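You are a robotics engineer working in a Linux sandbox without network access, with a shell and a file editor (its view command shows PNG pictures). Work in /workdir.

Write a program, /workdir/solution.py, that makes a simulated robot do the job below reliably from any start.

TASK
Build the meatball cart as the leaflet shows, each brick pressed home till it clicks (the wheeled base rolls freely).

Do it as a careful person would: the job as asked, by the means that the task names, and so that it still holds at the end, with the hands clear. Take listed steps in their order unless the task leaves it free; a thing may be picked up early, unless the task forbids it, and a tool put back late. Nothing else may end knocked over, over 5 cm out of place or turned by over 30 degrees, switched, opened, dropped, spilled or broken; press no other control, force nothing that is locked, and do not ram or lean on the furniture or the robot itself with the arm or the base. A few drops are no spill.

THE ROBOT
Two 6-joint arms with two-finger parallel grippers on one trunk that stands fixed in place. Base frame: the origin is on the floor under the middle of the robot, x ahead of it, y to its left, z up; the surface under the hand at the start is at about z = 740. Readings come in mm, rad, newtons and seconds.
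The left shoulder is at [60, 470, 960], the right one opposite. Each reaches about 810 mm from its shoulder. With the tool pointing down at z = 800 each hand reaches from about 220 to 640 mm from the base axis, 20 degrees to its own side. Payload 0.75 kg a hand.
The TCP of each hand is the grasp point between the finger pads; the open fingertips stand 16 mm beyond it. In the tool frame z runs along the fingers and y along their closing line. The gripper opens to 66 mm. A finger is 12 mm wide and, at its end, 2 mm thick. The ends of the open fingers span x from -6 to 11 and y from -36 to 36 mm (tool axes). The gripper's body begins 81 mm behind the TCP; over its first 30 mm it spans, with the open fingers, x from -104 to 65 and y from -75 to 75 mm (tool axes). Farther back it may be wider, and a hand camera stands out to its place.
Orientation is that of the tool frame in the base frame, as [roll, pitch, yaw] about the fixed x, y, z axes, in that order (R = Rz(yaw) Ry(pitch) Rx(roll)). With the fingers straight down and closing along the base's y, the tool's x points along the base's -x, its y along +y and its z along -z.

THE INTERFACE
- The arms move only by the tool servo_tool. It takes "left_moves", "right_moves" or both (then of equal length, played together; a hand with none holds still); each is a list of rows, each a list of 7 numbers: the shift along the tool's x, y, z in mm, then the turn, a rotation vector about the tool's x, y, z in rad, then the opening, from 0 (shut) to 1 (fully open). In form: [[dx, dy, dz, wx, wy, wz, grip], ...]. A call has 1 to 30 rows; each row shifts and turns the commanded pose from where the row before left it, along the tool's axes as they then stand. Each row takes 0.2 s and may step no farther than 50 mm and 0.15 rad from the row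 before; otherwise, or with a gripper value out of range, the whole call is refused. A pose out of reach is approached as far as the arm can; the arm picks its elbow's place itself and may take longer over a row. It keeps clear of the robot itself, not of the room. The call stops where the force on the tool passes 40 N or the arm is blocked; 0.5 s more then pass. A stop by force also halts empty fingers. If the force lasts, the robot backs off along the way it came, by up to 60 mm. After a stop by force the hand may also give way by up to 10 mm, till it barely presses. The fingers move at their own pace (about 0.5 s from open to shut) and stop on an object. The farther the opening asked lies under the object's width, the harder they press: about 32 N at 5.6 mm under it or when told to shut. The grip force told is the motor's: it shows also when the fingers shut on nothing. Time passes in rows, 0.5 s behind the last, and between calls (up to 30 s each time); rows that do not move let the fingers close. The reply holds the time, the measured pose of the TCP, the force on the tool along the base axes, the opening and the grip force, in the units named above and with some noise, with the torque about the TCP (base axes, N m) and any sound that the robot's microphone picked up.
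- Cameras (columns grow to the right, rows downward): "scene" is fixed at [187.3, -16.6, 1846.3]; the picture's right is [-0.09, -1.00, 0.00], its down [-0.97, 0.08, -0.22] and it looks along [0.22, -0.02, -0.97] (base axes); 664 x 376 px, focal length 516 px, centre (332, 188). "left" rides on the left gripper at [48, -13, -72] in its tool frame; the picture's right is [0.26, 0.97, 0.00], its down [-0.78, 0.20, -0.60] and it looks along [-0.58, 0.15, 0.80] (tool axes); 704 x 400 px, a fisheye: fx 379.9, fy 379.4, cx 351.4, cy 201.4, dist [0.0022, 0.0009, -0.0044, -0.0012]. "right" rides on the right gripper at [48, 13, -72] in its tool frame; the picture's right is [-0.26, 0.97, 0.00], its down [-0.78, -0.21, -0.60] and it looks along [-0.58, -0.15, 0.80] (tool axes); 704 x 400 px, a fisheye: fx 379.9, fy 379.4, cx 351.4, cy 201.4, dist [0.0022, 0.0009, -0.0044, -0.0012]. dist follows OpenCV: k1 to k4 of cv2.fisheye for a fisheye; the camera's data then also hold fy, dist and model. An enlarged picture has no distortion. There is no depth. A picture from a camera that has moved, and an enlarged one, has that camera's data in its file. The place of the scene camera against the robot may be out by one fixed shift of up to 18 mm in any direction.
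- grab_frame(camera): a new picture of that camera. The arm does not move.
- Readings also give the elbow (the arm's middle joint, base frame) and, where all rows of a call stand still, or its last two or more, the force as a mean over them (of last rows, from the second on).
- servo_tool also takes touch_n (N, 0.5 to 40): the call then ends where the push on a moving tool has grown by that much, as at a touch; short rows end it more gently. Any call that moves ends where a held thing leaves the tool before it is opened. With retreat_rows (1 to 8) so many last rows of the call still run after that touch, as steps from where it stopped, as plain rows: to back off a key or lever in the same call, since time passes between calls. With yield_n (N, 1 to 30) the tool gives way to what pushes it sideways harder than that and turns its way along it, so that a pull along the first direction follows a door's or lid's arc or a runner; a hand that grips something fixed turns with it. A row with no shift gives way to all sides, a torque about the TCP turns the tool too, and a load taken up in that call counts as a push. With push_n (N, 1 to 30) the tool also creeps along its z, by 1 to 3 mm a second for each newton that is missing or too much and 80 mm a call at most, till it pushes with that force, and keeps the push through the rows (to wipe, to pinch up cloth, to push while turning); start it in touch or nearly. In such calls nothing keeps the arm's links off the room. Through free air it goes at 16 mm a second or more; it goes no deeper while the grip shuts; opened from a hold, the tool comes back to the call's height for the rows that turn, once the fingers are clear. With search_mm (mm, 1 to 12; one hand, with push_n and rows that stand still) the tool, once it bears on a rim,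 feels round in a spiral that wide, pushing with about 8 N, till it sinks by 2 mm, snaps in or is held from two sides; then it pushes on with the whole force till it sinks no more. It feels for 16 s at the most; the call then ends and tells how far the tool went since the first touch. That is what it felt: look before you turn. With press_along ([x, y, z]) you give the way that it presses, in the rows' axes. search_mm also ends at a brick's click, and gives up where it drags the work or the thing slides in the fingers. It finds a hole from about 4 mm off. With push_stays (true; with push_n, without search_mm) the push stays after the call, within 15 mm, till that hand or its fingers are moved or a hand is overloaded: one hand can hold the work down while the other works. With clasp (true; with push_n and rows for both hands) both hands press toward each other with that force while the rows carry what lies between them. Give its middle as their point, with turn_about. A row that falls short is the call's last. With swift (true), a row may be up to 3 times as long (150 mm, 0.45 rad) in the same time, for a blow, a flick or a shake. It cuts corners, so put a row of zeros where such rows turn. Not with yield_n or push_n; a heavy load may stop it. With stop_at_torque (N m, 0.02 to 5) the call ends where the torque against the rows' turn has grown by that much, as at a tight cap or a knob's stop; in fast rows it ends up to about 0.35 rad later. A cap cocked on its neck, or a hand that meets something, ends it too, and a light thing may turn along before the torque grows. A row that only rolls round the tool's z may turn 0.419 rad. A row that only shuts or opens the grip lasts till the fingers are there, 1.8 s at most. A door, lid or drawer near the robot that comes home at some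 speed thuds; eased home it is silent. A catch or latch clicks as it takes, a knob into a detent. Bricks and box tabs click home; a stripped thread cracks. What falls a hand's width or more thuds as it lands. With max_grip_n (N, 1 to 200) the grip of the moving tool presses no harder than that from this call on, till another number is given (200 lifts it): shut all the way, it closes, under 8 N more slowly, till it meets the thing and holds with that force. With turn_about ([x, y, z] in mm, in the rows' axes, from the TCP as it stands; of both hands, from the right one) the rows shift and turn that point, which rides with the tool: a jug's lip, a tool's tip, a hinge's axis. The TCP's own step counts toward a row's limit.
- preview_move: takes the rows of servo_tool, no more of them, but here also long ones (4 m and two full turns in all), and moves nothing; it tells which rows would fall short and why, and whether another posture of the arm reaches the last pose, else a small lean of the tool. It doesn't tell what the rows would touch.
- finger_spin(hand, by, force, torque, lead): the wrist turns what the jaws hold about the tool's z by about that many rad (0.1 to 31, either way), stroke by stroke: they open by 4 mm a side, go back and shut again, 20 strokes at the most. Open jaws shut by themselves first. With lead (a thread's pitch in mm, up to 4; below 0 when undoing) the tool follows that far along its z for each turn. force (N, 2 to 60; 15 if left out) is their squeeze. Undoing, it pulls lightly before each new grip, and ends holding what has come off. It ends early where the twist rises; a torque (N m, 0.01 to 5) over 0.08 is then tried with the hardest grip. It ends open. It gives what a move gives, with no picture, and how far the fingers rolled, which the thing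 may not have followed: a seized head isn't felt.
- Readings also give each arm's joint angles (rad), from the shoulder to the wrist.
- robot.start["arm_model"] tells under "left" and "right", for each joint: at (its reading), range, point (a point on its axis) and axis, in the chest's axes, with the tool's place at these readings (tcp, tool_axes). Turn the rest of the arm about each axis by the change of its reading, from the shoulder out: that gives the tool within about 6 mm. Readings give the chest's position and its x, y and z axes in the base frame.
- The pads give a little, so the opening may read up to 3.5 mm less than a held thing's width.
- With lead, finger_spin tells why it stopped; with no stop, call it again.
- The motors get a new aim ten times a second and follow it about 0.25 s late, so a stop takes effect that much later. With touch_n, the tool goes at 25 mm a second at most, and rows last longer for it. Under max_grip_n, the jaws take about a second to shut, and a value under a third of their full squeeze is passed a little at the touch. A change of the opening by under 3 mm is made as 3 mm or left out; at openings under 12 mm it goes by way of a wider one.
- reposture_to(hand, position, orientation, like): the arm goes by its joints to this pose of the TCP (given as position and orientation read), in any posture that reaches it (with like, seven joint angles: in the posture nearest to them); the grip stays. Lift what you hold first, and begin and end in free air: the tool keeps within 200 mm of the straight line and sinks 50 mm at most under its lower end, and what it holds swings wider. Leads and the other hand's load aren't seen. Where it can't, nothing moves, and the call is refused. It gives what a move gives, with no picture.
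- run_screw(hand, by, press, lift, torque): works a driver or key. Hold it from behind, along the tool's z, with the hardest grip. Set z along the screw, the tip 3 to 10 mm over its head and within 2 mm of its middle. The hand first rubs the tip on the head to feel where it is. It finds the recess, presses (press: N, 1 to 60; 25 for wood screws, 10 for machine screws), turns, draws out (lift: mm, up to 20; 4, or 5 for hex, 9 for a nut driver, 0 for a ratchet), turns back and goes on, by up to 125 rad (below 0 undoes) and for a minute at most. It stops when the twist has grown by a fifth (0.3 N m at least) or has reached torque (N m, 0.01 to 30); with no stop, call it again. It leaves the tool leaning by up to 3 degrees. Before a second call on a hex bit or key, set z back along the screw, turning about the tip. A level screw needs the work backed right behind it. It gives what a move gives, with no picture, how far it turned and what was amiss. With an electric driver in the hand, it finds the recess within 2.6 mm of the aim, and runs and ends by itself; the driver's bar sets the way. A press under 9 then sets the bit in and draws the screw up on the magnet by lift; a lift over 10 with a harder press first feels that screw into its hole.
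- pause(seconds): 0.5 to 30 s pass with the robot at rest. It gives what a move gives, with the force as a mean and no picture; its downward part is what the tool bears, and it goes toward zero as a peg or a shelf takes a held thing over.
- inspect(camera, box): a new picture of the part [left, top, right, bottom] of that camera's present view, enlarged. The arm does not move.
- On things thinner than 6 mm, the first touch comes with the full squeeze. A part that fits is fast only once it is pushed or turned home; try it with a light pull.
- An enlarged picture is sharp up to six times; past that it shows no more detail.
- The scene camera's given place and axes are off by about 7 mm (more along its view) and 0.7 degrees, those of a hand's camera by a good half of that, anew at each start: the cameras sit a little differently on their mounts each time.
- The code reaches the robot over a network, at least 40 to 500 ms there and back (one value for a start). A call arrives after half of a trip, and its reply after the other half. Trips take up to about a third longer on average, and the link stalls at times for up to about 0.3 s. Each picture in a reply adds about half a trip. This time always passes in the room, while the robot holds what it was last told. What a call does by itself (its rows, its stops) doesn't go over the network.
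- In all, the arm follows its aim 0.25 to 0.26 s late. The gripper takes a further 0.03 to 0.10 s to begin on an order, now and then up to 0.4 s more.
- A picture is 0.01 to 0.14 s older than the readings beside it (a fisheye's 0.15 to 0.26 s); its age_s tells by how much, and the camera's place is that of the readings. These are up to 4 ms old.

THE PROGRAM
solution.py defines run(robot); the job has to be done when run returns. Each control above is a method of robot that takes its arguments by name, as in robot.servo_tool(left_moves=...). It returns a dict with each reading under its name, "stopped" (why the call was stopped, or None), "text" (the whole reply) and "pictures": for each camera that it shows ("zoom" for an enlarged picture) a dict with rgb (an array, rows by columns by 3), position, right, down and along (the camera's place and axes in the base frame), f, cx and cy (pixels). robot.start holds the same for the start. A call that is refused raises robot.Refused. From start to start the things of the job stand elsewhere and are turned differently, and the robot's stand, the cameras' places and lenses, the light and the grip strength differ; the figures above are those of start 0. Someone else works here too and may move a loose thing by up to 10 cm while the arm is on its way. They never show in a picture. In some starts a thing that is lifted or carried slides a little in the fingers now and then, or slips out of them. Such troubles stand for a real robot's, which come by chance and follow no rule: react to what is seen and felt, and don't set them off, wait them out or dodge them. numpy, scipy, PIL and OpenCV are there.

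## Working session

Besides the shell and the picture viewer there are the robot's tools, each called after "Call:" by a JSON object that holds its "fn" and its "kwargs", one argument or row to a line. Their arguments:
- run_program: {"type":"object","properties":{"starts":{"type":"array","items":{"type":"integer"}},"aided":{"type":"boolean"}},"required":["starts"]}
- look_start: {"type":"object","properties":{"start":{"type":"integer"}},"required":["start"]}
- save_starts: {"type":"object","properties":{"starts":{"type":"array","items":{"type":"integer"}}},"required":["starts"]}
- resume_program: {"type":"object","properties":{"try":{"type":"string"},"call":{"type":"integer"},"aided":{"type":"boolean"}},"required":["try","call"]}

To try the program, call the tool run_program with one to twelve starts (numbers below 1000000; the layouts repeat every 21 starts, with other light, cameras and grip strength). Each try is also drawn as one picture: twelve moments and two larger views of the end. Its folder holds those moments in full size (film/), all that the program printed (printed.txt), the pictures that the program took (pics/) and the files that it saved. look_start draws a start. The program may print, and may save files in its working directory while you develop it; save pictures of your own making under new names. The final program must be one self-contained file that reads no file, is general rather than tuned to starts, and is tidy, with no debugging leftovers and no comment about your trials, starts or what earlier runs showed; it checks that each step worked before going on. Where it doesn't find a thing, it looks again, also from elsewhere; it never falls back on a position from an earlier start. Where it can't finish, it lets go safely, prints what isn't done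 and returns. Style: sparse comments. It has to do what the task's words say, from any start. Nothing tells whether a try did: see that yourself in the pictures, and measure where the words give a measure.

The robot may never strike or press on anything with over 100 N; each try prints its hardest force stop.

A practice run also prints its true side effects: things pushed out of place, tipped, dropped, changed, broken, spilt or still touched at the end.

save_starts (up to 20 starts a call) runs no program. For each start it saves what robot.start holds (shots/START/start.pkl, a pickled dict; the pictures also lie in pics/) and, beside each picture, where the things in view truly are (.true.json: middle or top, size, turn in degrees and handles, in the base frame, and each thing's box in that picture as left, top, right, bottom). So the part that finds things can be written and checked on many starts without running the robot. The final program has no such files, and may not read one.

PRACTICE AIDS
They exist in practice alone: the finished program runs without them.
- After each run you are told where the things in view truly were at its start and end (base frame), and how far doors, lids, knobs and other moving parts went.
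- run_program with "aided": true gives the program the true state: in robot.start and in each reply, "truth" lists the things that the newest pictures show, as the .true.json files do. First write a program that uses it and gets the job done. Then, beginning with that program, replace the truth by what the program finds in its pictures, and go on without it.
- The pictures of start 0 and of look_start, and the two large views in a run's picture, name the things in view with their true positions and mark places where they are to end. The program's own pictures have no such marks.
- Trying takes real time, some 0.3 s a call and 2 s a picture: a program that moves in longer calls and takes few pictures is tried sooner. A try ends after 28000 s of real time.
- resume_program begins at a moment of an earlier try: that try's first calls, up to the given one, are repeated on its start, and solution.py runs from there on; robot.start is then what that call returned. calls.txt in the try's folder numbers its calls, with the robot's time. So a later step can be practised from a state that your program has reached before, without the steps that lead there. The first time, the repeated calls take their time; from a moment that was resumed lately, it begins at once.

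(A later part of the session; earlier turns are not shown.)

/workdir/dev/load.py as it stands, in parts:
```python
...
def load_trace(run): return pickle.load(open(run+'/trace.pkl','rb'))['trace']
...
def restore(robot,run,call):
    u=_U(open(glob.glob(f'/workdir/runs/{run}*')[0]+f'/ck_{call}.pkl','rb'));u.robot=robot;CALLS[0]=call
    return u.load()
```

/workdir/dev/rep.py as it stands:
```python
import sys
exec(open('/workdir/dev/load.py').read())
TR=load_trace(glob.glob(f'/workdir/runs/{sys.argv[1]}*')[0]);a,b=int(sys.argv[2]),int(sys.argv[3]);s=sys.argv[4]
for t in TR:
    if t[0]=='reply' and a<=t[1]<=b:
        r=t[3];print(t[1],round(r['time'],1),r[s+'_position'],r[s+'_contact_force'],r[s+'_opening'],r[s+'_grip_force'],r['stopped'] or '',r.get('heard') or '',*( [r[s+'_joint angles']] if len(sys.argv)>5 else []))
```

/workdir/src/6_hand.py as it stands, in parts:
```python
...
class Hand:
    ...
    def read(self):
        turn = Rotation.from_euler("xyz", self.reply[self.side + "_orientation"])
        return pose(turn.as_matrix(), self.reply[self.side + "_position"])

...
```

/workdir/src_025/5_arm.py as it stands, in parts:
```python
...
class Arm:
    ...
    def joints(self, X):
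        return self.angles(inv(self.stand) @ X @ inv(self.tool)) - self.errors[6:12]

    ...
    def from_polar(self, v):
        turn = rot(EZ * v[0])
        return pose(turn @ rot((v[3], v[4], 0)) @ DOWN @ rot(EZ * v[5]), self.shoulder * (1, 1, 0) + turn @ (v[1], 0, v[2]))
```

View /workdir/runs/027_start9/film.png

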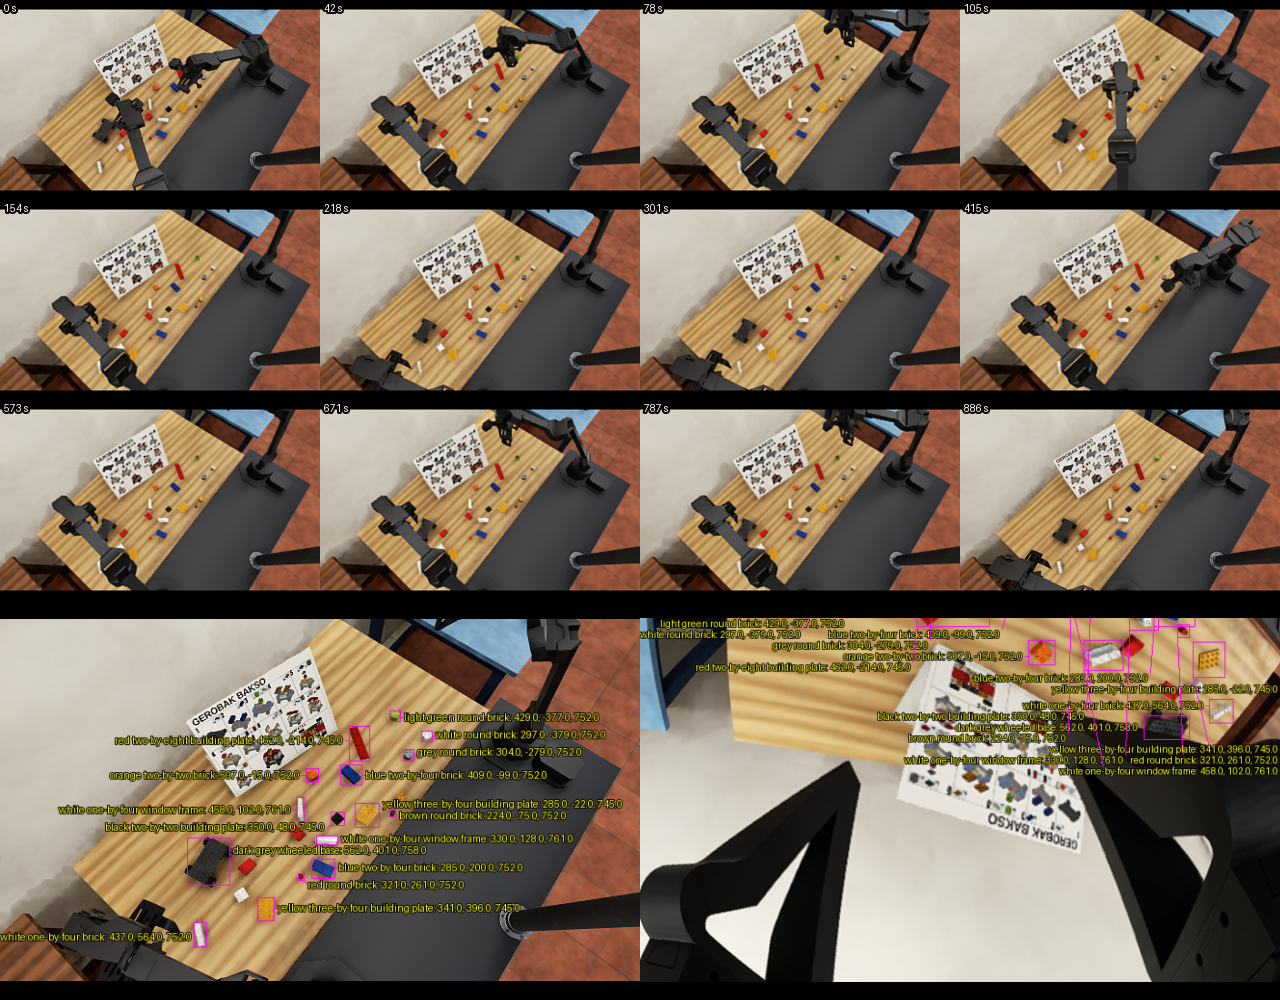

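```bash
cd /workdir && cat > dev/t31.py <<'E'
exec(open('/workdir/dev/load.py').read())
for run in sorted(glob.glob('runs/02[57]_start*')):
    try: TR=load_trace(run)
    except: continue
    out=[]
    for side in('left','right'):
        R=[t for t in TR if t[0]=='reply' and t[1]<37 and t[2]=='servo_tool']
        R=[t for t in R if (t[1]<21)==(side=='left') and t[1]>4]
        out.append(' '.join(f"{np.linalg.norm(t[3][side+'_contact_force']):2.0f}" for t in R))
    print(run[5:],'|'.join(out))
TR=load_trace('runs/027_start9')
for t in TR:
    if t[0]=='reply' and t[1] in (13,15,17,19,29,31,33,34): 
        s='left' if t[1]<21 else 'right';print(t[1],t[3][s+'_joint angles'],t[3][s+'_contact_force'],t[3][s+'_wrist_torque'])
E
python3 dev/t31.py
```

```text
025_start0  6  4  6  6 12 26  6  6|10 16  8 13  5 18  4 29
025_start1  3 12 14  4  9 11  5 23| 5 11  6 12  2 25  6  7
025_start3 13  3 11  8 15 23  3 19|13  3  6  8  6 22  5  5
025_start4 14 12  2 13  3 24 14 19|12  4 10 17  6 24 25  8
025_start5 13  8 13 14  3 36 24 31|12  6  6  1 13 23  9  7
025_start6  6  3 13 13 14 16 26 28| 5  7 10  2  1 16  3  2
025_start8 15  8 15 11 16 20  9  4|17  3  9 11 13 27 21 23
027_start1  3 12 14  4  9 11  5 23| 4  9  6  4 10 26 27  6
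027_start10 13  5 14 16  4 24 10 17|12  2  1 14  4 30 18 16
027_start4 17 12  5 13  4 26  2 14|11 10  2  6  5 16 24 30
027_start6  6  3 10 13  7 22 27 25| 5 15  5  8  6 24 23 18
027_start7 13 10 13  8 13 23 16 20| 4 15  7  7  6 22 23 21
027_start9  3 13 13  7 11 21 17 12| 5 13 14 17 15 32 16 16
13 [1.251, 0.237, 0.0, 1.325, 0.002, 2.033, 0.0] [-2.7, 9.7, -4.2] [-0.11, 0.01, -0.03]
15 [0.848, 0.668, 0.0, 0.583, 0.0, 2.192, -0.005] [-13.3, 14.8, -7.5] [-0.2, -0.25, -0.02]
17 [0.499, 0.681, 0.0, 0.579, -0.003, 2.194, 0.002] [13.6, -7.7, 6.9] [0.2, 0.21, 0.02]
19 [0.098, 0.67, 0.0, 0.581, 0.003, 2.194, -0.003] [12.3, -0.2, -0.3] [0.09, -0.15, 0.04]
29 [1.25, 0.232, 0.0, 1.321, -0.003, 2.021, 0.0] [4.8, 13.7, 4.0] [-0.36, 0.02, -0.05]
31 [0.848, 0.663, 0.0, 0.593, 0.002, 2.154, -0.005] [-17.8, -20.2, -17.9] [2.28, -2.13, -0.01]
33 [0.613, 0.675, 0.0, 0.581, 0.002, 2.136, 0.003] [-11.0, -6.5, -9.5] [0.32, -0.61, -0.01]
34 [0.611, 0.675, 0.0, 0.579, 0.002, 2.136, 0.003] [-11.8, -7.7, -9.5] [0.37, -0.64, -0.04]
```

```bash
cd /workdir && cat > dev/t31.py <<'E'
exec(open('/workdir/dev/load.py').read())
st=pickle.load(open('shots/9/start.pkl','rb'))
print(st['arm_model']['left']['range'])
A=Arm(st['arm_model']['left'],np.array(st['chest position']))
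for r,z,t in ((333,1050,.44),(333,1050,.38),(450,1050,.3),(450,1010,.2),(450,1000,.25),(430,1020,.22),(410,1030,.25),(280,1050,.5),(430,1050,.35)):
    print(r,z,t,A.joints(A.from_polar(np.array([0,r,z,0,t,0])))[4].round(2),end='; ')
print()
# wrist pitch vs torque in all runs
rows=[]
for run in sorted(glob.glob('runs/02[57]_start*')):
    try: TR=load_trace(run)
    except: continue
    for t in TR:
        if t[0]=='reply' and t[1]<37:
            for s in('left','right'): rows.append((t[3][s+'_joint angles'][5],np.linalg.norm(t[3][s+'_wrist_torque'])))
rows=np.array(rows)
for a in np.arange(1.9,2.25,.03):
    m=(rows[:,0]>=a)&(rows[:,0]<a+.03)
    if m.any(): print(round(a,2),m.sum(),rows[m,1].max().round(2),end='; ')
E
python3 dev/t31.py; sed -n 7,40p runs/027_start10/notes.txt | cut -c1-130 | grep -v "held"
```

```text
[[-3.05433, 3.05433], [-1.81514, 1.22173], [0.0, 0.0], [0.03491, 3.10669], [-3.05433, 3.05433], [-1.8326, 2.19911], [-3.05433, 3.05433]]
333 1050 0.44 2.03; 333 1050 0.38 1.97; 450 1050 0.3 2.19; 450 1010 0.2 1.86; 450 1000 0.25 1.9; 430 1020 0.22 1.86; 410 1030 0.25 1.89; 280 1050 0.5 2.01; 430 1050 0.35 2.17; 
1.99 1 0.21; 2.02 289 0.38; 2.11 4 0.95; 2.14 16 3.12; 2.17 166 1.92; [69] missing []
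[69] pick orange 2x2 brick left [408. 336.] cost 3 tilt -0.0 off 0 z 6.2 open 45.6  
[71]   look orange 2x2 brick (0.89, 118)
[72]   at [-23.96 -27.94   3.16] [-7.  1. 23.]
[73]   at [-4.45 -4.26 -2.58] [-0.  0.  4.]
[74]   at [ 0.05 -1.63 -0.07] [ 2. -1.  4.]
[75] TROUBLE the fingers shut to 0.0 mm on the orange 2x2 brick
[79]   weak 0.06 0.48 9
[79] gone: orange 2x2 brick [408. 336.] 79
[79] found: orange 2x2 brick [449. 349.] -> [449. 349.] 0.83 79
[79]   look orange 2x2 brick not seen
[79] pick orange 2x2 brick left [448. 349.] cost 3 tilt -0.0 off 0 z 6.2 open 45.6  
[81]   look orange 2x2 brick (0.82, 129)
[82]   at [ 13.08 -26.76  -2.4 ] [-0.  0.  3.]
[83]   at [ 2.7  -9.56 -1.25] [ 1. -1.  4.]
[84]   at [ 1.59 -3.22 -0.41] [ 1. -1.  6.]
[85]   at [ 0.86 -1.4   1.03] [ 1. -1.  4.]
[86] TROUBLE the fingers shut to 0.0 mm on the orange 2x2 brick
[90]   weak 0.03 0.4 5
[90] gone: orange 2x2 brick [448. 349.] 90
[90]   look orange 2x2 brick not seen
[92] FALLEN 0.24 51 [419. 374. 764.] 3.05
[92]   look  
[94] FALLEN 0.29 86 [407. 382. 757.] 1.55
[94]   look  
[96] FALLEN 0.53 123 [405. 384. 754.] 1.58
[96]   look  
[98] FALLEN 0.11 55 [548. 324. 769.] 3.09
[98]   look  
[100] FALLEN 0.84 79 [406. 382. 756.] 1.54
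[100]   look  
[100] pick orange 2x2 brick left [406. 381.] cost 12 tilt -0.9 off -6 z 6.2 open 45.6  ASTRAY
[102]   weak 0.61 0.54 71
[102]   look orange 2x2 brick not seen
```

```bash
cd /workdir && cat > dev/t31.py <<'E'
import sys
exec(open('/workdir/dev/load.py').read())
for run in sorted(glob.glob(f'runs/{sys.argv[1]}*')):
    try: TR=load_trace(run)
    except: continue
    o=[]
    for s in('left','right'):
        L=[t for t in TR if t[0]=='lead' and t[2]==s and t[8]==2]
        m=np.array([np.linalg.norm(t[7][:3]) for t in L]);a=np.array([np.linalg.norm(t[7][3:]) for t in L])
        o.append(f"{s} n{len(m)} mm {np.percentile(m,[50,90,100]).round(1)} rad {np.percentile(a,[50,100]).round(3)}")
    print(run[5:],*o)
E
python3 dev/t31.py 027; grep -n "" runs/027_start1/notes.txt | sed -n '/\[79[0-9]\]/,$p' | head -8 | cut -c1-150; python3 dev/rep.py 027_start1 796 801 left j
```

```text
027_start1 left n57 mm [ 3.  10.1 19. ] rad [0.01 0.03] right n18 mm [2.3 5.  6.1] rad [0.01 0.01]
027_start10 left n168 mm [ 7.1 35.1 48.4] rad [0.02 0.1 ] right n14 mm [ 2.8 10.7 14.5] rad [0.01 0.06]
027_start4 left n56 mm [2.1 4.9 6.3] rad [0.01 0.02] right n28 mm [2.2 5.  7.5] rad [0.01 0.01]
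027_start6 left n42 mm [ 2.2  5.4 35.5] rad [0.01 0.07] right n18 mm [1.7 3.5 3.6] rad [0.01 0.01]
027_start7 left n69 mm [ 2.9  5.  29.5] rad [0.01 0.08] right n14 mm [1.6 3.  4.6] rad [0.   0.01]
027_start9 left n160 mm [2.1 4.8 8.9] rad [0.01 0.03] right n116 mm [ 2.  11.5 16.7] rad [0.01 0.06]
564:[790]   held 0.78 232 [-0.77 -0.05  0.2  -0.12 -0.26 -0.01] | slid 0.78 
565:[790]   look  
566:[790] put red 2x8 plate [360. -50.] 0.0
567:[792]   held 0.73 218 [-0.66  0.04  0.12 -0.3  -0.41 -0.1 ] | slid 0.74 
568:[792]   look  
569:[793]   down [ 0.04  0.77  0.07 -0.06  0.03 -0.18] [ 0.3 -0.9 11.2]
570:[797]   look red 2x8 plate (0.72, 235)
571:[797] pick red 2x8 plate left [360. -51.] cost 9 tilt -0.13 off 0 z 1.4 open 45.6  
796 1258.5 [430.6, 320.2, 806.5] [2.7, 0.4, 4.3] 30.4 32.7   [0.396, 0.421, 0.0, 1.894, -0.035, 0.815, 1.093]
797 1260.8 [430.9, 319.2, 805.2] [2.2, -0.9, 4.0] 30.4 33.0   [0.4, 0.426, 0.0, 1.894, -0.038, 0.813, 1.096]
798 1263.0 [429.6, 319.2, 805.7] [2.4, 0.0, 4.9] 30.4 33.5   [0.401, 0.422, 0.0, 1.894, -0.04, 0.817, 1.101]
799 1265.2 [428.6, 318.9, 804.4] [2.1, 0.0, 4.3] 30.4 32.7   [0.405, 0.424, 0.0, 1.899, -0.042, 0.813, 1.103]
800 1266.5 [428.3, 318.8, 797.4] [-0.2, -0.4, 3.9] 30.4 33.3   [0.405, 0.442, 0.0, 1.899, -0.042, 0.798, 1.103]
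801 1267.5 [425.0, 320.1, 792.2] [1.2, -0.4, 3.3] 30.4 32.5   [0.405, 0.45, 0.0, 1.909, -0.042, 0.789, 1.105]
```

```bash
cd /workdir && sed -i "s#glob.glob(f'/workdir/runs/{sys.argv\[1\]}\*')\[0\]#sorted(glob.glob(f'/workdir/runs/{sys.argv[1]}*'))[0]#" dev/rep.py && sed -i "s#glob.glob(f'/workdir/runs/{run}\*')\[0\]#sorted(glob.glob(f'/workdir/runs/{run}*'))[0]#" dev/show.py dev/load.py && cat dev/nn.sh dev/n.sh; python3 dev/rep.py 027_start1 794 801 left j | cut -c1-170; python3 - <<'E'
exec(open('/workdir/dev/load.py').read())
TR=load_trace('runs/027_start1')
print([(t[1],int(np.linalg.norm(t[7][:3]))) for t in TR if t[0]=='lead' and t[2]=='left' and t[8]==2 and np.linalg.norm(t[7][:3])>7])
for t in TR:
    if t[0]=='step' and 797<t[1]<800: print(t[1],t[3],t[4])
E
```

```text
#!/bin/bash
# nn.sh run from to [drop]
awk -F'[][]' -v a=$2 -v b=$3 '$2>=a && $2<=b' /workdir/runs/$1*/notes.txt | grep -v -E "${4:-xxxx}" | sed -E 's/ +/ /g; s/\[ /[/g; s/ \]/]/g; s/([0-9]\.[0-9])[0-9]+/\1/g; s/\.([] ])/\1/g; s/ (brick|plate)//; s/^\[([0-9]+)\]/\1/' | cut -c1-125
#!/bin/bash
# n.sh run [pattern to drop]
cut -c1-150 /workdir/runs/$1*/notes.txt | grep -v -E "  at .*\] \[.* [3-6]\.\]|dropped|fingers (l|r)|held|found|look|heard|shut|down|${2:-xxxx}" | sed -E 's/ +/ /g; s/\[ /[/g; s/ \]/]/g; s/([0-9]\.[0-9])[0-9]+/\1/g; s/\.([] ])/\1/g; s/ (brick|plate)//; s/^\[([0-9]+)\]/\1/'
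794 1296.5 [553.6, 558.6, 889.9] [3.5, 1.0, -3.5] 19.7 0.0   [-0.15, 0.539, 0.0, 1.365, -0.072, 1.176, 1.255]
795 1297.8 [553.7, 558.5, 890.2] [4.9, 0.7, -2.4] 19.7 0.0   [-0.15, 0.539, 0.0, 1.365, -0.072, 1.176, 1.255]
796 1300.4 [553.9, 558.4, 891.0] [3.6, 0.3, -3.3] 19.7 0.1   [-0.15, 0.538, 0.0, 1.365, -0.072, 1.176, 1.255]
798 1305.0 [553.1, 558.2, 891.7] [-1.6, 0.0, -2.8] 19.7 0.0   [-0.15, 0.538, 0.0, 1.363, -0.072, 1.183, 1.262]
799 1311.2 [366.4, -66.0, 810.7] [-2.8, 6.4, 1.4] 45.5 0.0   [1.059, 1.129, 0.0, 0.524, -0.023, 1.379, -0.536]
800 1312.9 [369.5, -70.1, 855.7] [2.8, -3.6, -7.2] 45.5 0.1   [1.056, 1.1, 0.0, 0.435, -0.016, 1.464, -0.555]
801 1313.7 [369.2, -69.5, 857.2] [4.9, -9.1, 2.3] 45.5 0.1   [1.056, 1.093, 0.0, 0.445, -0.016, 1.461, -0.555]
[(606, 10), (639, 9), (648, 7), (655, 10), (662, 8), (694, 7), (727, 11), (733, 11), (735, 12), (741, 10), (743, 18), (756, 14)]
798 [-0.3   0.41  1.1   0.03  2.06  0.06] [-0.29  0.45  1.09  0.02  2.06  0.06]
799 [-1.06  1.22  0.51  0.    1.28  0.56] [-1.06  1.32  0.33  0.02  1.38  0.54]
```

```bash
cd /workdir && ls && wc -l src/*.py && ls dev && cat solution.py && cat dev/res.sh dev/nn.sh dev/n.sh
```

```text
dev
mont.py
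pics
runs
shots
solution.py
src
src_025
start0
    97 src/1_geom.py
   237 src/2_shapes.py
   145 src/3_vision.py
   207 src/4_find.py
   129 src/5_arm.py
   241 src/6_hand.py
   333 src/7_scene.py
   286 src/8_plan.py
   547 src/9_job.py
  2222 total
__pycache__
clk.py
ed.py
load.py
n.sh
nn.sh
rel.py
rep.py
res.sh
show.py
sol_bounce.py
sol_full.py
steps.py
sum.py
t1.py
t10.py
t11.py
t12.py
t13.py
t14.py
t15.py
t16.py
t17.py
t18.py
t19.py
t2.py
t20.py
t21.py
t22.py
t23.py
t24.py
t25.py
t26.py
t27.py
t28.py
t29.py
t3.py
t30.py
t31.py
t4.py
t5.py
t6.py
t7.py
t8.py
t9.py
xhand.py
xlib.py
exec(open('/workdir/dev/load.py').read())
RESUME=None
real_run=run
def hook(J,x): pass
#HOOK
def run(robot):
    try: main(Counted(robot))
    finally: save_trace(robot)
def main(robot):
    if not RESUME: return real_run(robot)
    J,x=restore(robot,*RESUME)
    try:
        hook(J,x)
        once=[1];count=J.built+1
        if 'place' in x: J.persist(lambda:J.mount(x['hand'],x['cart'],x['place']) if once and once.pop() else J.add(count))
        J.assemble()
    except Stuck as e: print('Stopping',e)
    J.persist(J.retire);J.report()
#!/bin/bash
# res.sh [run call]
if [ -n "$1" ]; then sed "s/^RESUME=None/RESUME=('$1',$2)/" /workdir/dev/sol_full.py > /workdir/solution.py; else cp /workdir/dev/sol_full.py /workdir/solution.py; fi
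python3 -c "exec(open('/workdir/solution.py').read())"
#!/bin/bash
# nn.sh run from to [drop]
awk -F'[][]' -v a=$2 -v b=$3 '$2>=a && $2<=b' /workdir/runs/$1*/notes.txt | grep -v -E "${4:-xxxx}" | sed -E 's/ +/ /g; s/\[ /[/g; s/ \]/]/g; s/([0-9]\.[0-9])[0-9]+/\1/g; s/\.([] ])/\1/g; s/ (brick|plate)//; s/^\[([0-9]+)\]/\1/' | cut -c1-125
#!/bin/bash
# n.sh run [pattern to drop]
cut -c1-150 /workdir/runs/$1*/notes.txt | grep -v -E "  at .*\] \[.* [3-6]\.\]|dropped|fingers (l|r)|held|found|look|heard|shut|down|${2:-xxxx}" | sed -E 's/ +/ /g; s/\[ /[/g; s/ \]/]/g; s/([0-9]\.[0-9])[0-9]+/\1/g; s/\.([] ])/\1/g; s/ (brick|plate)//; s/^\[([0-9]+)\]/\1/'
```

```bash
cd /workdir && cat src/1_geom.py src/2_shapes.py
```

```text
"""Builds the meatball cart of the leaflet from the loose bricks on the table."""
import contextlib
import copy
import functools
import itertools

import cv2
import numpy as np
from scipy.linalg import block_diag
from scipy.optimize import linear_sum_assignment
from scipy.spatial import ConvexHull
from scipy.spatial.transform import Rotation

EX, EY, EZ = np.eye(3)


# ---------------------------------------------------------------- poses

def rot(vector):
    return cv2.Rodrigues(np.asarray(vector, float))[0]


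def rotvec(R):
    return Rotation.from_matrix(R).as_rotvec()


def pose(R=np.eye(3), p=(0, 0, 0)):
    T = np.eye(4)
    T[:3, :3], T[:3, 3] = R, p
    return T


def shift(x=0.0, y=0.0, z=0.0):
    return pose(p=(x, y, z))


def flat(x, y, z, yaw):
    return pose(rot(EZ * yaw), (x, y, z))


def inv(T):
    return pose(T[:3, :3].T, -T[:3, :3].T @ T[:3, 3])


def apply(T, points):
    return np.asarray(points, float) @ T[:3, :3].T + T[:3, 3]


def twist(T):
    return np.r_[T[:3, 3], rotvec(T[:3, :3])]


def from_twist(v):
    return pose(rot(v[3:]), v[:3])


def yaw_of(T):
    return np.arctan2(T[1, 0] - T[0, 1], T[0, 0] + T[1, 1])


def tilt_of(T):
    return np.arccos(np.clip(T[2, 2], -1, 1))


def unit(v):
    return v / (np.linalg.norm(v, axis=-1, keepdims=True) + 1e-12)


def wrap(angle, period=2 * np.pi):
    return (angle + period / 2) % period - period / 2


def box_corners(x0, x1, y0, y1, z0, z1):
    return np.array(list(itertools.product((x0, x1), (y0, y1), (z0, z1))), float)


def circle(n):
    a = (np.arange(n) + 0.5) * 2 * np.pi / n
    return np.c_[np.cos(a), np.sin(a), np.zeros(n)]


def gap_between(A, B):
    """The shift and the turn from pose A to pose B, in the base's axes."""
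    return np.r_[B[:3, 3] - A[:3, 3], rotvec(B[:3, :3] @ A[:3, :3].T)]


def between(A, B, t):
    gap = gap_between(A, B) * t
    return pose(rot(gap[3:]) @ A[:3, :3], A[:3, 3] + gap[:3])


def apart(A, B):
    return np.hypot(*(A[:2, 3] - B[:2, 3]))


def both_axes(R):
    return np.kron(np.eye(2), R)


# ---------------------------------------------------------------- the parts

PITCH, BRICK, PLATE, PLAY = 16.0, 19.2, 6.4, 0.2
STUD_R, HOLE_R, STUD_H = 4.7, 2.75, 4.3
DECK, WHEEL_R, AXLE = 31.6, 14.5, 49.0
EDGE, HOLE, RIM, FOOT = range(4)


class Shape:
    """Convex solids and upright cylinders, with samples along their edges."""

    def __init__(self):
        self.hulls, self.planes = [], []
        self.cylinders = np.zeros((0, 5))
        self.points, self.tangents = np.zeros((0, 3)), np.zeros((0, 3))
        self.kinds = np.zeros(0, int)

    def add_edge(self, points, tangents, kind=EDGE):
        self.points = np.vstack([self.points, points])
        self.tangents = np.vstack([self.tangents, np.broadcast_to(tangents, np.shape(points))])
        self.kinds = np.r_[self.kinds, np.broadcast_to(kind, len(points))]

    def add_line(self, a, b, kind=EDGE):
        a, b = np.array(a, float), np.array(b, float)
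        n = max(2, int(np.linalg.norm(b - a) / 1.6))
        self.add_edge(a + np.outer((np.arange(n) + 1) / (n + 1), b - a), unit(b - a), kind)

    def add_ring(self, centre, radius, kind, n=12):
        self.add_edge(centre + radius * circle(n), np.cross(EZ, circle(n)), kind)

    def add_hull(self, corners):
        self.hulls.append(np.array(corners, float))
        self.planes.append(np.unique(ConvexHull(corners).equations.round(5), axis=0))

    def add_prism(self, outline, half_width):
        """A convex outline of (x, z) points, drawn out along y."""
        self.add_hull([(x, y, z) for x, z in outline for y in (-half_width, half_width)])
        floor = min(z for _, z in outline)
        for (x0, z0), (x1, z1) in zip(outline, outline[1:] + outline[:1]):
            if abs(x0) == outline[1][0]:
                self.add_line((x0, -half_width, z0), (x0, half_width, z0), FOOT if z0 == floor else EDGE)
            for y in (-half_width, half_width):
                self.add_line((x0, y, z0), (x1, y, z1), FOOT if z0 == z1 == floor else EDGE)

    def add_stud(self, x, y, z):
        self.cylinders = np.vstack([self.cylinders, (x, y, STUD_R, z, z + STUD_H)])
        self.add_ring((x, y, z + STUD_H), HOLE_R, HOLE)
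        self.add_ring((x, y, z + STUD_H), STUD_R, RIM)

    def add_shape(self, other, T):
        for corners in other.hulls:
            self.add_hull(apply(T, corners))
        c = other.cylinders.copy()
        c[:, :2] = c[:, :2] @ T[:2, :2].T + T[:2, 3]
        c[:, 3:] += T[2, 3]
        self.cylinders = np.vstack([self.cylinders, c])
        self.add_edge(apply(T, other.points), other.tangents @ T[:3, :3].T, other.kinds)

    def hides(self, eye, points, grow=-0.12):
        """Which points lie behind the solids, as seen from the eye."""
        ray = points - eye
        hidden = np.zeros(len(points), bool)
        with np.errstate(divide="ignore", invalid="ignore"):
            for planes in self.planes:
                slope = ray @ planes[:, :3].T
                t = (grow - planes[:, :3] @ eye - planes[:, 3]) / np.where(slope == 0, 1e-12, slope)
                enter = np.where(slope < 0, t, 0).max(1)
                hidden |= enter < np.where(slope >= 0, t, 1).min(1).clip(max=1)
            if len(self.cylinders):
                c, ray = self.cylinders, ray[~hidden]
                off = eye[:2] - c[:, :2]
                a = (ray[:, :2] ** 2).sum(1)[:, None]
                b = ray[:, :2] @ off.T
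                root = np.sqrt(b * b - a * ((off ** 2).sum(1) - (c[:, 2] + grow) ** 2))
                t0, t1 = (c[:, 3] - grow - eye[2]) / ray[:, 2:], (c[:, 4] + grow - eye[2]) / ray[:, 2:]
                enter = np.maximum((-b - root) / a, np.minimum(t0, t1)).clip(min=0)
                leave = np.minimum((-b + root) / a, np.maximum(t0, t1)).clip(max=1)
                hidden[~hidden] = (enter < leave).any(1)
        return hidden

    def edges(self, eye):
        """The edge samples that face the eye, with the flanks of round bodies."""
        points, tangents, kinds = [self.points], [self.tangents], [self.kinds]
        for x, y, r, z0, z1 in self.cylinders[self.cylinders[:, 2] > STUD_R + 1]:
            d = eye[:2] - (x, y)
            if np.linalg.norm(d) > r + 1:
                z = np.linspace(z0 + 1, z1 - 1, 11)
                for side in (-1, 1):
                    a = np.arctan2(d[1], d[0]) + side * np.arccos(r / np.linalg.norm(d))
                    points.append(np.outer(z, EZ) + (x + r * np.cos(a), y + r * np.sin(a), 0))
                    tangents.append(np.tile(EZ, (len(z), 1)))
                    kinds.append(np.full(len(z), EDGE))
        points, tangents, kinds = np.vstack(points), np.vstack(tangents), np.concatenate(kinds)
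        seen = ~self.hides(eye, points)
        return points[seen], tangents[seen], kinds[seen]

    def lying(self, W):
        """A copy whose foot is what lies lowest at a pose."""
        shape, heights = copy.copy(self), self.points @ W[2, :3]
        shape.kinds = np.where(self.kinds % FOOT > 0, self.kinds, np.where(heights < heights.min() + 1.5, FOOT, EDGE))
        return shape

    def solids(self):
        ring = circle(20)
        return self.hulls + [np.vstack([ring * r + (x, y, z) for z in (z0, z1)]) for x, y, r, z0, z1 in self.cylinders]


def placed_blocks(blocks, T):
    """Blocks are rounded posts: x, y, yaw, two half sizes, corner radius, top."""
    blocks = np.array(blocks, float)
    blocks[:, :2] = blocks[:, :2] @ T[:2, :2].T + T[:2, 3]
    blocks[:, 2] += yaw_of(T)
    blocks[:, 6] += T[2, 3]
    return blocks


def block_gaps(points, blocks):
    """The distance of every point from every block."""
    x, y, yaw, a, b, r, top = blocks.T
    dx, dy = points[:, :1] - x, points[:, 1:2] - y
    u = np.abs(dx * np.cos(yaw) + dy * np.sin(yaw)) - a + r
    v = np.abs(dy * np.cos(yaw) - dx * np.sin(yaw)) - b + r
    side = np.hypot(u.clip(min=0), v.clip(min=0)) + np.maximum(u, v).clip(max=0) - r
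    above = points[:, 2:] - top
    return np.hypot(side.clip(min=0), above.clip(min=0)) + np.maximum(side, above).clip(max=0)


class Kind:
    """A sort of part; its frame lies in the middle of its underside, x along nx."""

    def __init__(self, name, colour, form, nx, ny, height):
        self.name, self.colour, self.form = name, colour, form
        self.nx, self.ny, self.height = nx, ny, height
        self.half = a, b = np.array([nx, ny]) * PITCH / 2 - PLAY
        self.period = np.pi * (2 if form == "slope" else 1 if nx != ny else 1 / 2 if nx > 1 else 1 / 8)
        self.turns = np.array([-2, 0, 2]) / np.hypot(a, b)
        self.shape = shape = Shape()
        self.blocks = [(0, 0, 0, a, b, 0, height)]
        if form == "round":
            shape.cylinders = np.array([(0, 0, a, 0, height)])
            shape.add_ring((0, 0, height), a, EDGE, 24 * nx)
            shape.add_ring((0, 0, 0), a, FOOT, 24 * nx)
            self.blocks = [(0, 0, 0, a, a, a, height)]
            self.turns = np.arange(-4, 5) * np.pi / 18 if nx > 1 else np.zeros(1)
        elif form == "slope":
            shape.add_prism([(-a, 0), (a, 0), (a, 3.8), (-8, height), (-a, height)], b)
        else:
            low = height - PLATE if form == "base" else 0
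            shape.add_prism([(-a, low), (a, low), (a, height), (-a, height)], b)
        if form == "base":
            tyre = WHEEL_R * circle(16)[:, [0, 2, 1]]
            for x, side in itertools.product((-AXLE, AXLE), (-1, 1)):
                shape.add_hull(np.vstack([tyre + (x, side * y, WHEEL_R) for y in (33, 45)]))
                self.blocks.append((x, side * 39, 0, WHEEL_R, 6, 0, 2 * WHEEL_R))
        self.bulk = shape.solids()
        sole = [np.linspace(-h, h, int(h / 5) + 2) for h in (a, 45 if form == "base" else b)]
        self.sole = np.vstack([circle(12) * a, 0 * EZ]) if form == "round" else np.array(list(itertools.product(*sole, [0])))
        self.studs = [((i - (nx - 1) / 2) * PITCH, (j - (ny - 1) / 2) * PITCH)
                      for i in range(1 if form == "slope" else nx) for j in range(ny)]
        for x, y in self.studs:
            shape.add_stud(x, y, height)
            self.blocks.append((x, y, 0, STUD_R, STUD_R, STUD_R, height + STUD_H))

    def corners(self):
        return np.vstack(self.shape.solids())

    def resting(self, R):
        """The part's pose when it is turned so and lies with its middle over the origin."""
        points = self.corners @ R.T
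        return pose(R, -np.r_[(points.min(0) + points.max(0))[:2] / 2, points[:, 2].min()])

    def sides(self, angle=np.pi / 2):
        """Its poses when tipped by an angle, to each side that makes a difference."""
        yaws = np.arange(0, self.period - 0.01, np.pi / 8 if self.form == "round" else np.pi / 2)
        return [self.resting(rot(EY * angle) @ rot(EZ * yaw)) for yaw in yaws]

    def joined(self, kind, T):
        """This assembly with one more part."""
        whole = copy.deepcopy(self)
        whole.name, whole.colour = "cart", "any"
        whole.height = max(self.height, T[2, 3] + kind.height)
        blocks, shape = placed_blocks(kind.blocks, T), whole.shape
        bare = (block_gaps(shape.points, blocks[:1])[:, 0] > 1) | (shape.points[:, 2] < T[2, 3] + 1) | (shape.kinds % FOOT == 0)
        shape.points, shape.tangents, shape.kinds = shape.points[bare], shape.tangents[bare], shape.kinds[bare]
        shape.add_shape(kind.shape, T)
        whole.bulk = [*self.bulk, *(apply(T, corners) for corners in kind.bulk)]
        whole.blocks = np.vstack([self.blocks, blocks])
        return whole


BASE = Kind("wheeled base", "dark", "base", 8, 4, DECK)
BLUE = Kind("blue 2x4 brick", "blue", "box", 4, 2, BRICK)
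BAR = Kind("white 1x4 brick", "white", "box", 4, 1, BRICK)
GREEN = Kind("green round brick", "green", "round", 2, 2, BRICK)
COUNTER = Kind("yellow 3x4 plate", "yellow", "box", 4, 3, PLATE)
GREY = Kind("grey round brick", "grey", "round", 2, 2, BRICK)
LID = Kind("black 2x2 plate", "dark", "box", 2, 2, PLATE)
BOWLS = Kind("white round brick", "white", "round", 2, 2, BRICK)
ORANGE = Kind("orange 2x2 brick", "orange", "box", 2, 2, BRICK)
CHILLI = Kind("red 1x1 round brick", "red", "round", 1, 1, BRICK)
SOY = Kind("brown 1x1 round brick", "brown", "round", 1, 1, BRICK)
WINDOW = Kind("window frame", "white", "box", 4, 1, 2 * BRICK)
ROOF = Kind("red 2x8 plate", "red", "box", 8, 2, PLATE)
RIDGE = Kind("white 2x2 brick", "white", "box", 2, 2, BRICK)
SLOPE = Kind("red sloped brick", "red", "slope", 3, 2, BRICK)
LAMP = Kind("yellow round brick", "yellow", "round", 2, 2, BRICK)


def seat(along, across, plates, quarter_turns=0):
    """A part's pose on the base: its middle in studs from the corner stud, its level in plates."""
    return flat((along - 3.5) * PITCH, (across - 1.5) * PITCH, DECK + plates * PLATE, quarter_turns * np.pi / 2)


# The leaflet: step, part, place.
LEAFLET = [
    (2, BLUE, seat(0.5, 1.5, 0, 1)), (2, BLUE, seat(6.5, 1.5, 0, 1)),
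    (3, BAR, seat(3.5, 0, 0)), (3, GREEN, seat(3.5, 2.5, 0)),
    (4, COUNTER, seat(1, 1.5, 3, 1)), (4, COUNTER, seat(6, 1.5, 3, 1)),
    (5, GREY, seat(3.5, 2.5, 3)), (5, LID, seat(3.5, 2.5, 6)),
    (6, BOWLS, seat(5.5, 0.5, 4)), (6, ORANGE, seat(1.5, 1.5, 4)),
    (7, CHILLI, seat(2, 0, 4)), (7, SOY, seat(5, 3, 4)),
    (8, WINDOW, seat(0, 1.5, 4, 1)), (8, WINDOW, seat(7, 1.5, 4, 1)),
    (9, ROOF, seat(3.5, 1.5, 10)),
    (10, RIDGE, seat(3.5, 1.5, 11)), (10, SLOPE, seat(1, 1.5, 11, 2)), (10, SLOPE, seat(6, 1.5, 11)),
    (11, LAMP, seat(3.5, 1.5, 14)),
]
STOCK = [BASE] + [kind for _, kind, _ in LEAFLET]
KINDS = list(dict.fromkeys(STOCK))


@functools.cache
def cart_with(count):
    """The cart when so many of the leaflet's parts are on it."""
    return cart_with(count - 1).joined(*LEAFLET[count - 1][1:]) if count else BASE
```

```bash
cd /workdir && cat src/5_arm.py
```

```text
# ---------------------------------------------------------------- the arms

OPEN = 66.0
TIPS = shift(4.5, 0, 14.5)
DOWN = rot(EY * np.pi)
REACH, STRETCH = 584.0, 600.0
STAND_FRONT, STAND_TOP = 182.0, 837.0  # the robot keeps its hands out of this corner

# What the readings may be off by: the arm's stand, its joints, its tool, and what changes with the posture.
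ERRORS = np.array([3, 3, 3, 0.004, 0.004, 0.001, 0.015, 0.015, 0.02, 0.05, 0.05, 0.05,
                   2, 2, 2, 0.008, 0.008, 0.008, 0.6, 0.6, 0.8, 0.002, 0.002, 0.002])


def finger_outline(opening, side, depth, across=2):
    """Points round a finger at some depth behind its tip, in the frame of the fingertips."""
    return [(x, side * (opening / 2 + y), -depth) for x in np.linspace(5 + 0.183 * depth, -5 - 0.371 * depth, across)
            for y in (0.102 * depth, 1.7 + 0.4625 * depth)]


def finger_shape(opening):
    shape = Shape()
    for side in (-1, 1):
        c = np.array(finger_outline(opening, side, 0) + finger_outline(opening, side, 76))
        shape.add_hull(c)
        for a, b, part in ((0, 2, 1), (0, 2, 1), (2, 6, 0.52), (1, 5, 0.28)):
            shape.add_line(c[a], c[a] + (c[b] - c[a]) * part)
    return shape


@functools.cache
def hand_points(opening):
    """Points on the fingers and on the gripper's rail, camera and housing."""
    points = [p for side in (-1, 1) for depth in (*range(0, 20, 2), 21, 24, 28, 32, 37, 43, 52, 64, 76)
              for p in finger_outline(opening, side, depth, 4)]
    for x0, x1, y, z0, z1 in ((-35, 26, opening / 2 + 30, -66, -85), (-42, 26, 76, -96, -135),
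                              (38, 62, 28, -82, -116), (-126, -42, 26, -110, -162)):
        grid = [np.linspace(a, b, int((b - a) / 20) + 2) for a, b in ((x0, x1), (-y, y))]
        points += [*itertools.product(*grid, [z0]), *box_corners(x0, x1, -y, y, z1, z1)[::2]]
    return np.array(points)


class Arm:
    """Kinematics in six angles: azimuth, shoulder, elbow, forearm roll, wrist pitch, tool roll."""

    def __init__(self, model, chest):
        shoulder, elbow, wrist = (np.array(model["point"][i]) for i in (1, 3, 5))
        self.shoulder = shoulder + chest
        self.lengths = [np.linalg.norm(b - a) for a, b in
                        ((shoulder, elbow), (elbow, wrist), (wrist, np.array(model["tcp"])))]
        self.correct(np.zeros(len(ERRORS)))

    def correct(self, errors):
        self.errors = errors
        self.stand = shift(*self.shoulder) @ from_twist(errors[:6]) @ shift(*-self.shoulder)
        self.tool = TIPS @ from_twist(errors[12:18] + errors[18:])

    def chain(self, q):
        """The tool's pose, and each joint's axis and place."""
        R, p, axes, places = np.eye(3), self.shoulder, [], []
        for angle, axis, length in zip(q, (EZ, EY, EY, EZ, EY, EZ), (0, *self.lengths[:2], 0, self.lengths[2], 0)):
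            axes.append(R @ axis)
            places.append(p)
            R = R @ rot(axis * angle)
            p = p + R[:, 2] * length
        return pose(R, p), np.array(axes), np.array(places)

    def wrist(self, T):
        return T[:3, 3] - self.lengths[2] * T[:3, 2] - self.shoulder

    def angles(self, T):
        w, (a, b, _) = self.wrist(T), self.lengths
        bend = np.arccos(np.clip((w @ w - a * a - b * b) / (2 * a * b), -1, 1))
        lean = np.arctan2(np.hypot(w[0], w[1]), w[2]) - np.arctan2(b * np.sin(bend), a + b * np.cos(bend))
        azimuth = np.arctan2(w[1], w[0])
        M = (rot(EZ * azimuth) @ rot(EY * (lean + bend))).T @ T[:3, :3]
        return np.array([azimuth, lean, bend, np.arctan2(M[1, 2], M[0, 2]),
                         np.arccos(np.clip(M[2, 2], -1, 1)), np.arctan2(M[2, 1], -M[2, 0])])

    def tips(self, q):
        """Where the fingertips truly are at these readings."""
        return self.stand @ self.chain(q + self.errors[6:12])[0] @ self.tool

    def joints(self, X):
        return self.angles(inv(self.stand) @ X @ inv(self.tool)) - self.errors[6:12]

    def levers(self, q, point):
        """How a point that rides on the hand shifts and turns with each of the errors."""
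        T, axes, places = self.chain(q + self.errors[6:12])
        tips = T @ self.tool

        def turns(about, through):
            return np.c_[np.cross(about, point - through), about]

        def free(R, origin):
            return np.vstack([np.c_[R.T, np.zeros((3, 3))], turns(R.T, origin)])

        tool = free(tips[:3, :3], tips[:3, 3])
        return np.vstack([free(np.eye(3), self.shoulder), turns(axes, places), tool, tool]).T

    def extent(self, X):
        return np.linalg.norm(self.wrist(inv(self.stand) @ X @ inv(self.tool)))

    def meets_stand(self, X):
        if X[0, 3] > 330:
            return False
        points = apply(self.chain(self.joints(X) + SAG)[0] @ TIPS, hand_points(OPEN))
        return ((points[:, 0] < STAND_FRONT) & (points[:, 2] < STAND_TOP)).any()

    def reaches(self, X, reach=REACH):
        if not 165 < self.extent(X) < reach or self.meets_stand(X):
            return False
        q = self.joints(X)
        return abs(q[0]) < 1.9 and q[1] < 1.36 and abs(q[3]) < 1.4 and 0.25 < q[4] < 2.1 and abs(q[5]) < 2.9

    def polar(self, X):
        """Azimuth, radius and height of the fingertips, their tilt and their roll: for smooth travel."""
        d = X[:3, 3] - self.shoulder
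        azimuth = np.arctan2(d[1], d[0])
        R = rot(-EZ * azimuth) @ X[:3, :3]
        tilt = unit(np.cross(-EZ, R[:, 2])) * np.arccos(np.clip(-R[2, 2], -1, 1))
        roll = self.joints(X)[5]
        roll += wrap(yaw_of((rot(tilt) @ DOWN).T @ R) - roll)
        return np.array([azimuth, np.hypot(d[0], d[1]), X[2, 3], tilt[0], tilt[1], roll])

    def from_polar(self, v):
        turn = rot(EZ * v[0])
        return pose(turn @ rot((v[3], v[4], 0)) @ DOWN @ rot(EZ * v[5]), self.shoulder * (1, 1, 0) + turn @ (v[1], 0, v[2]))
```

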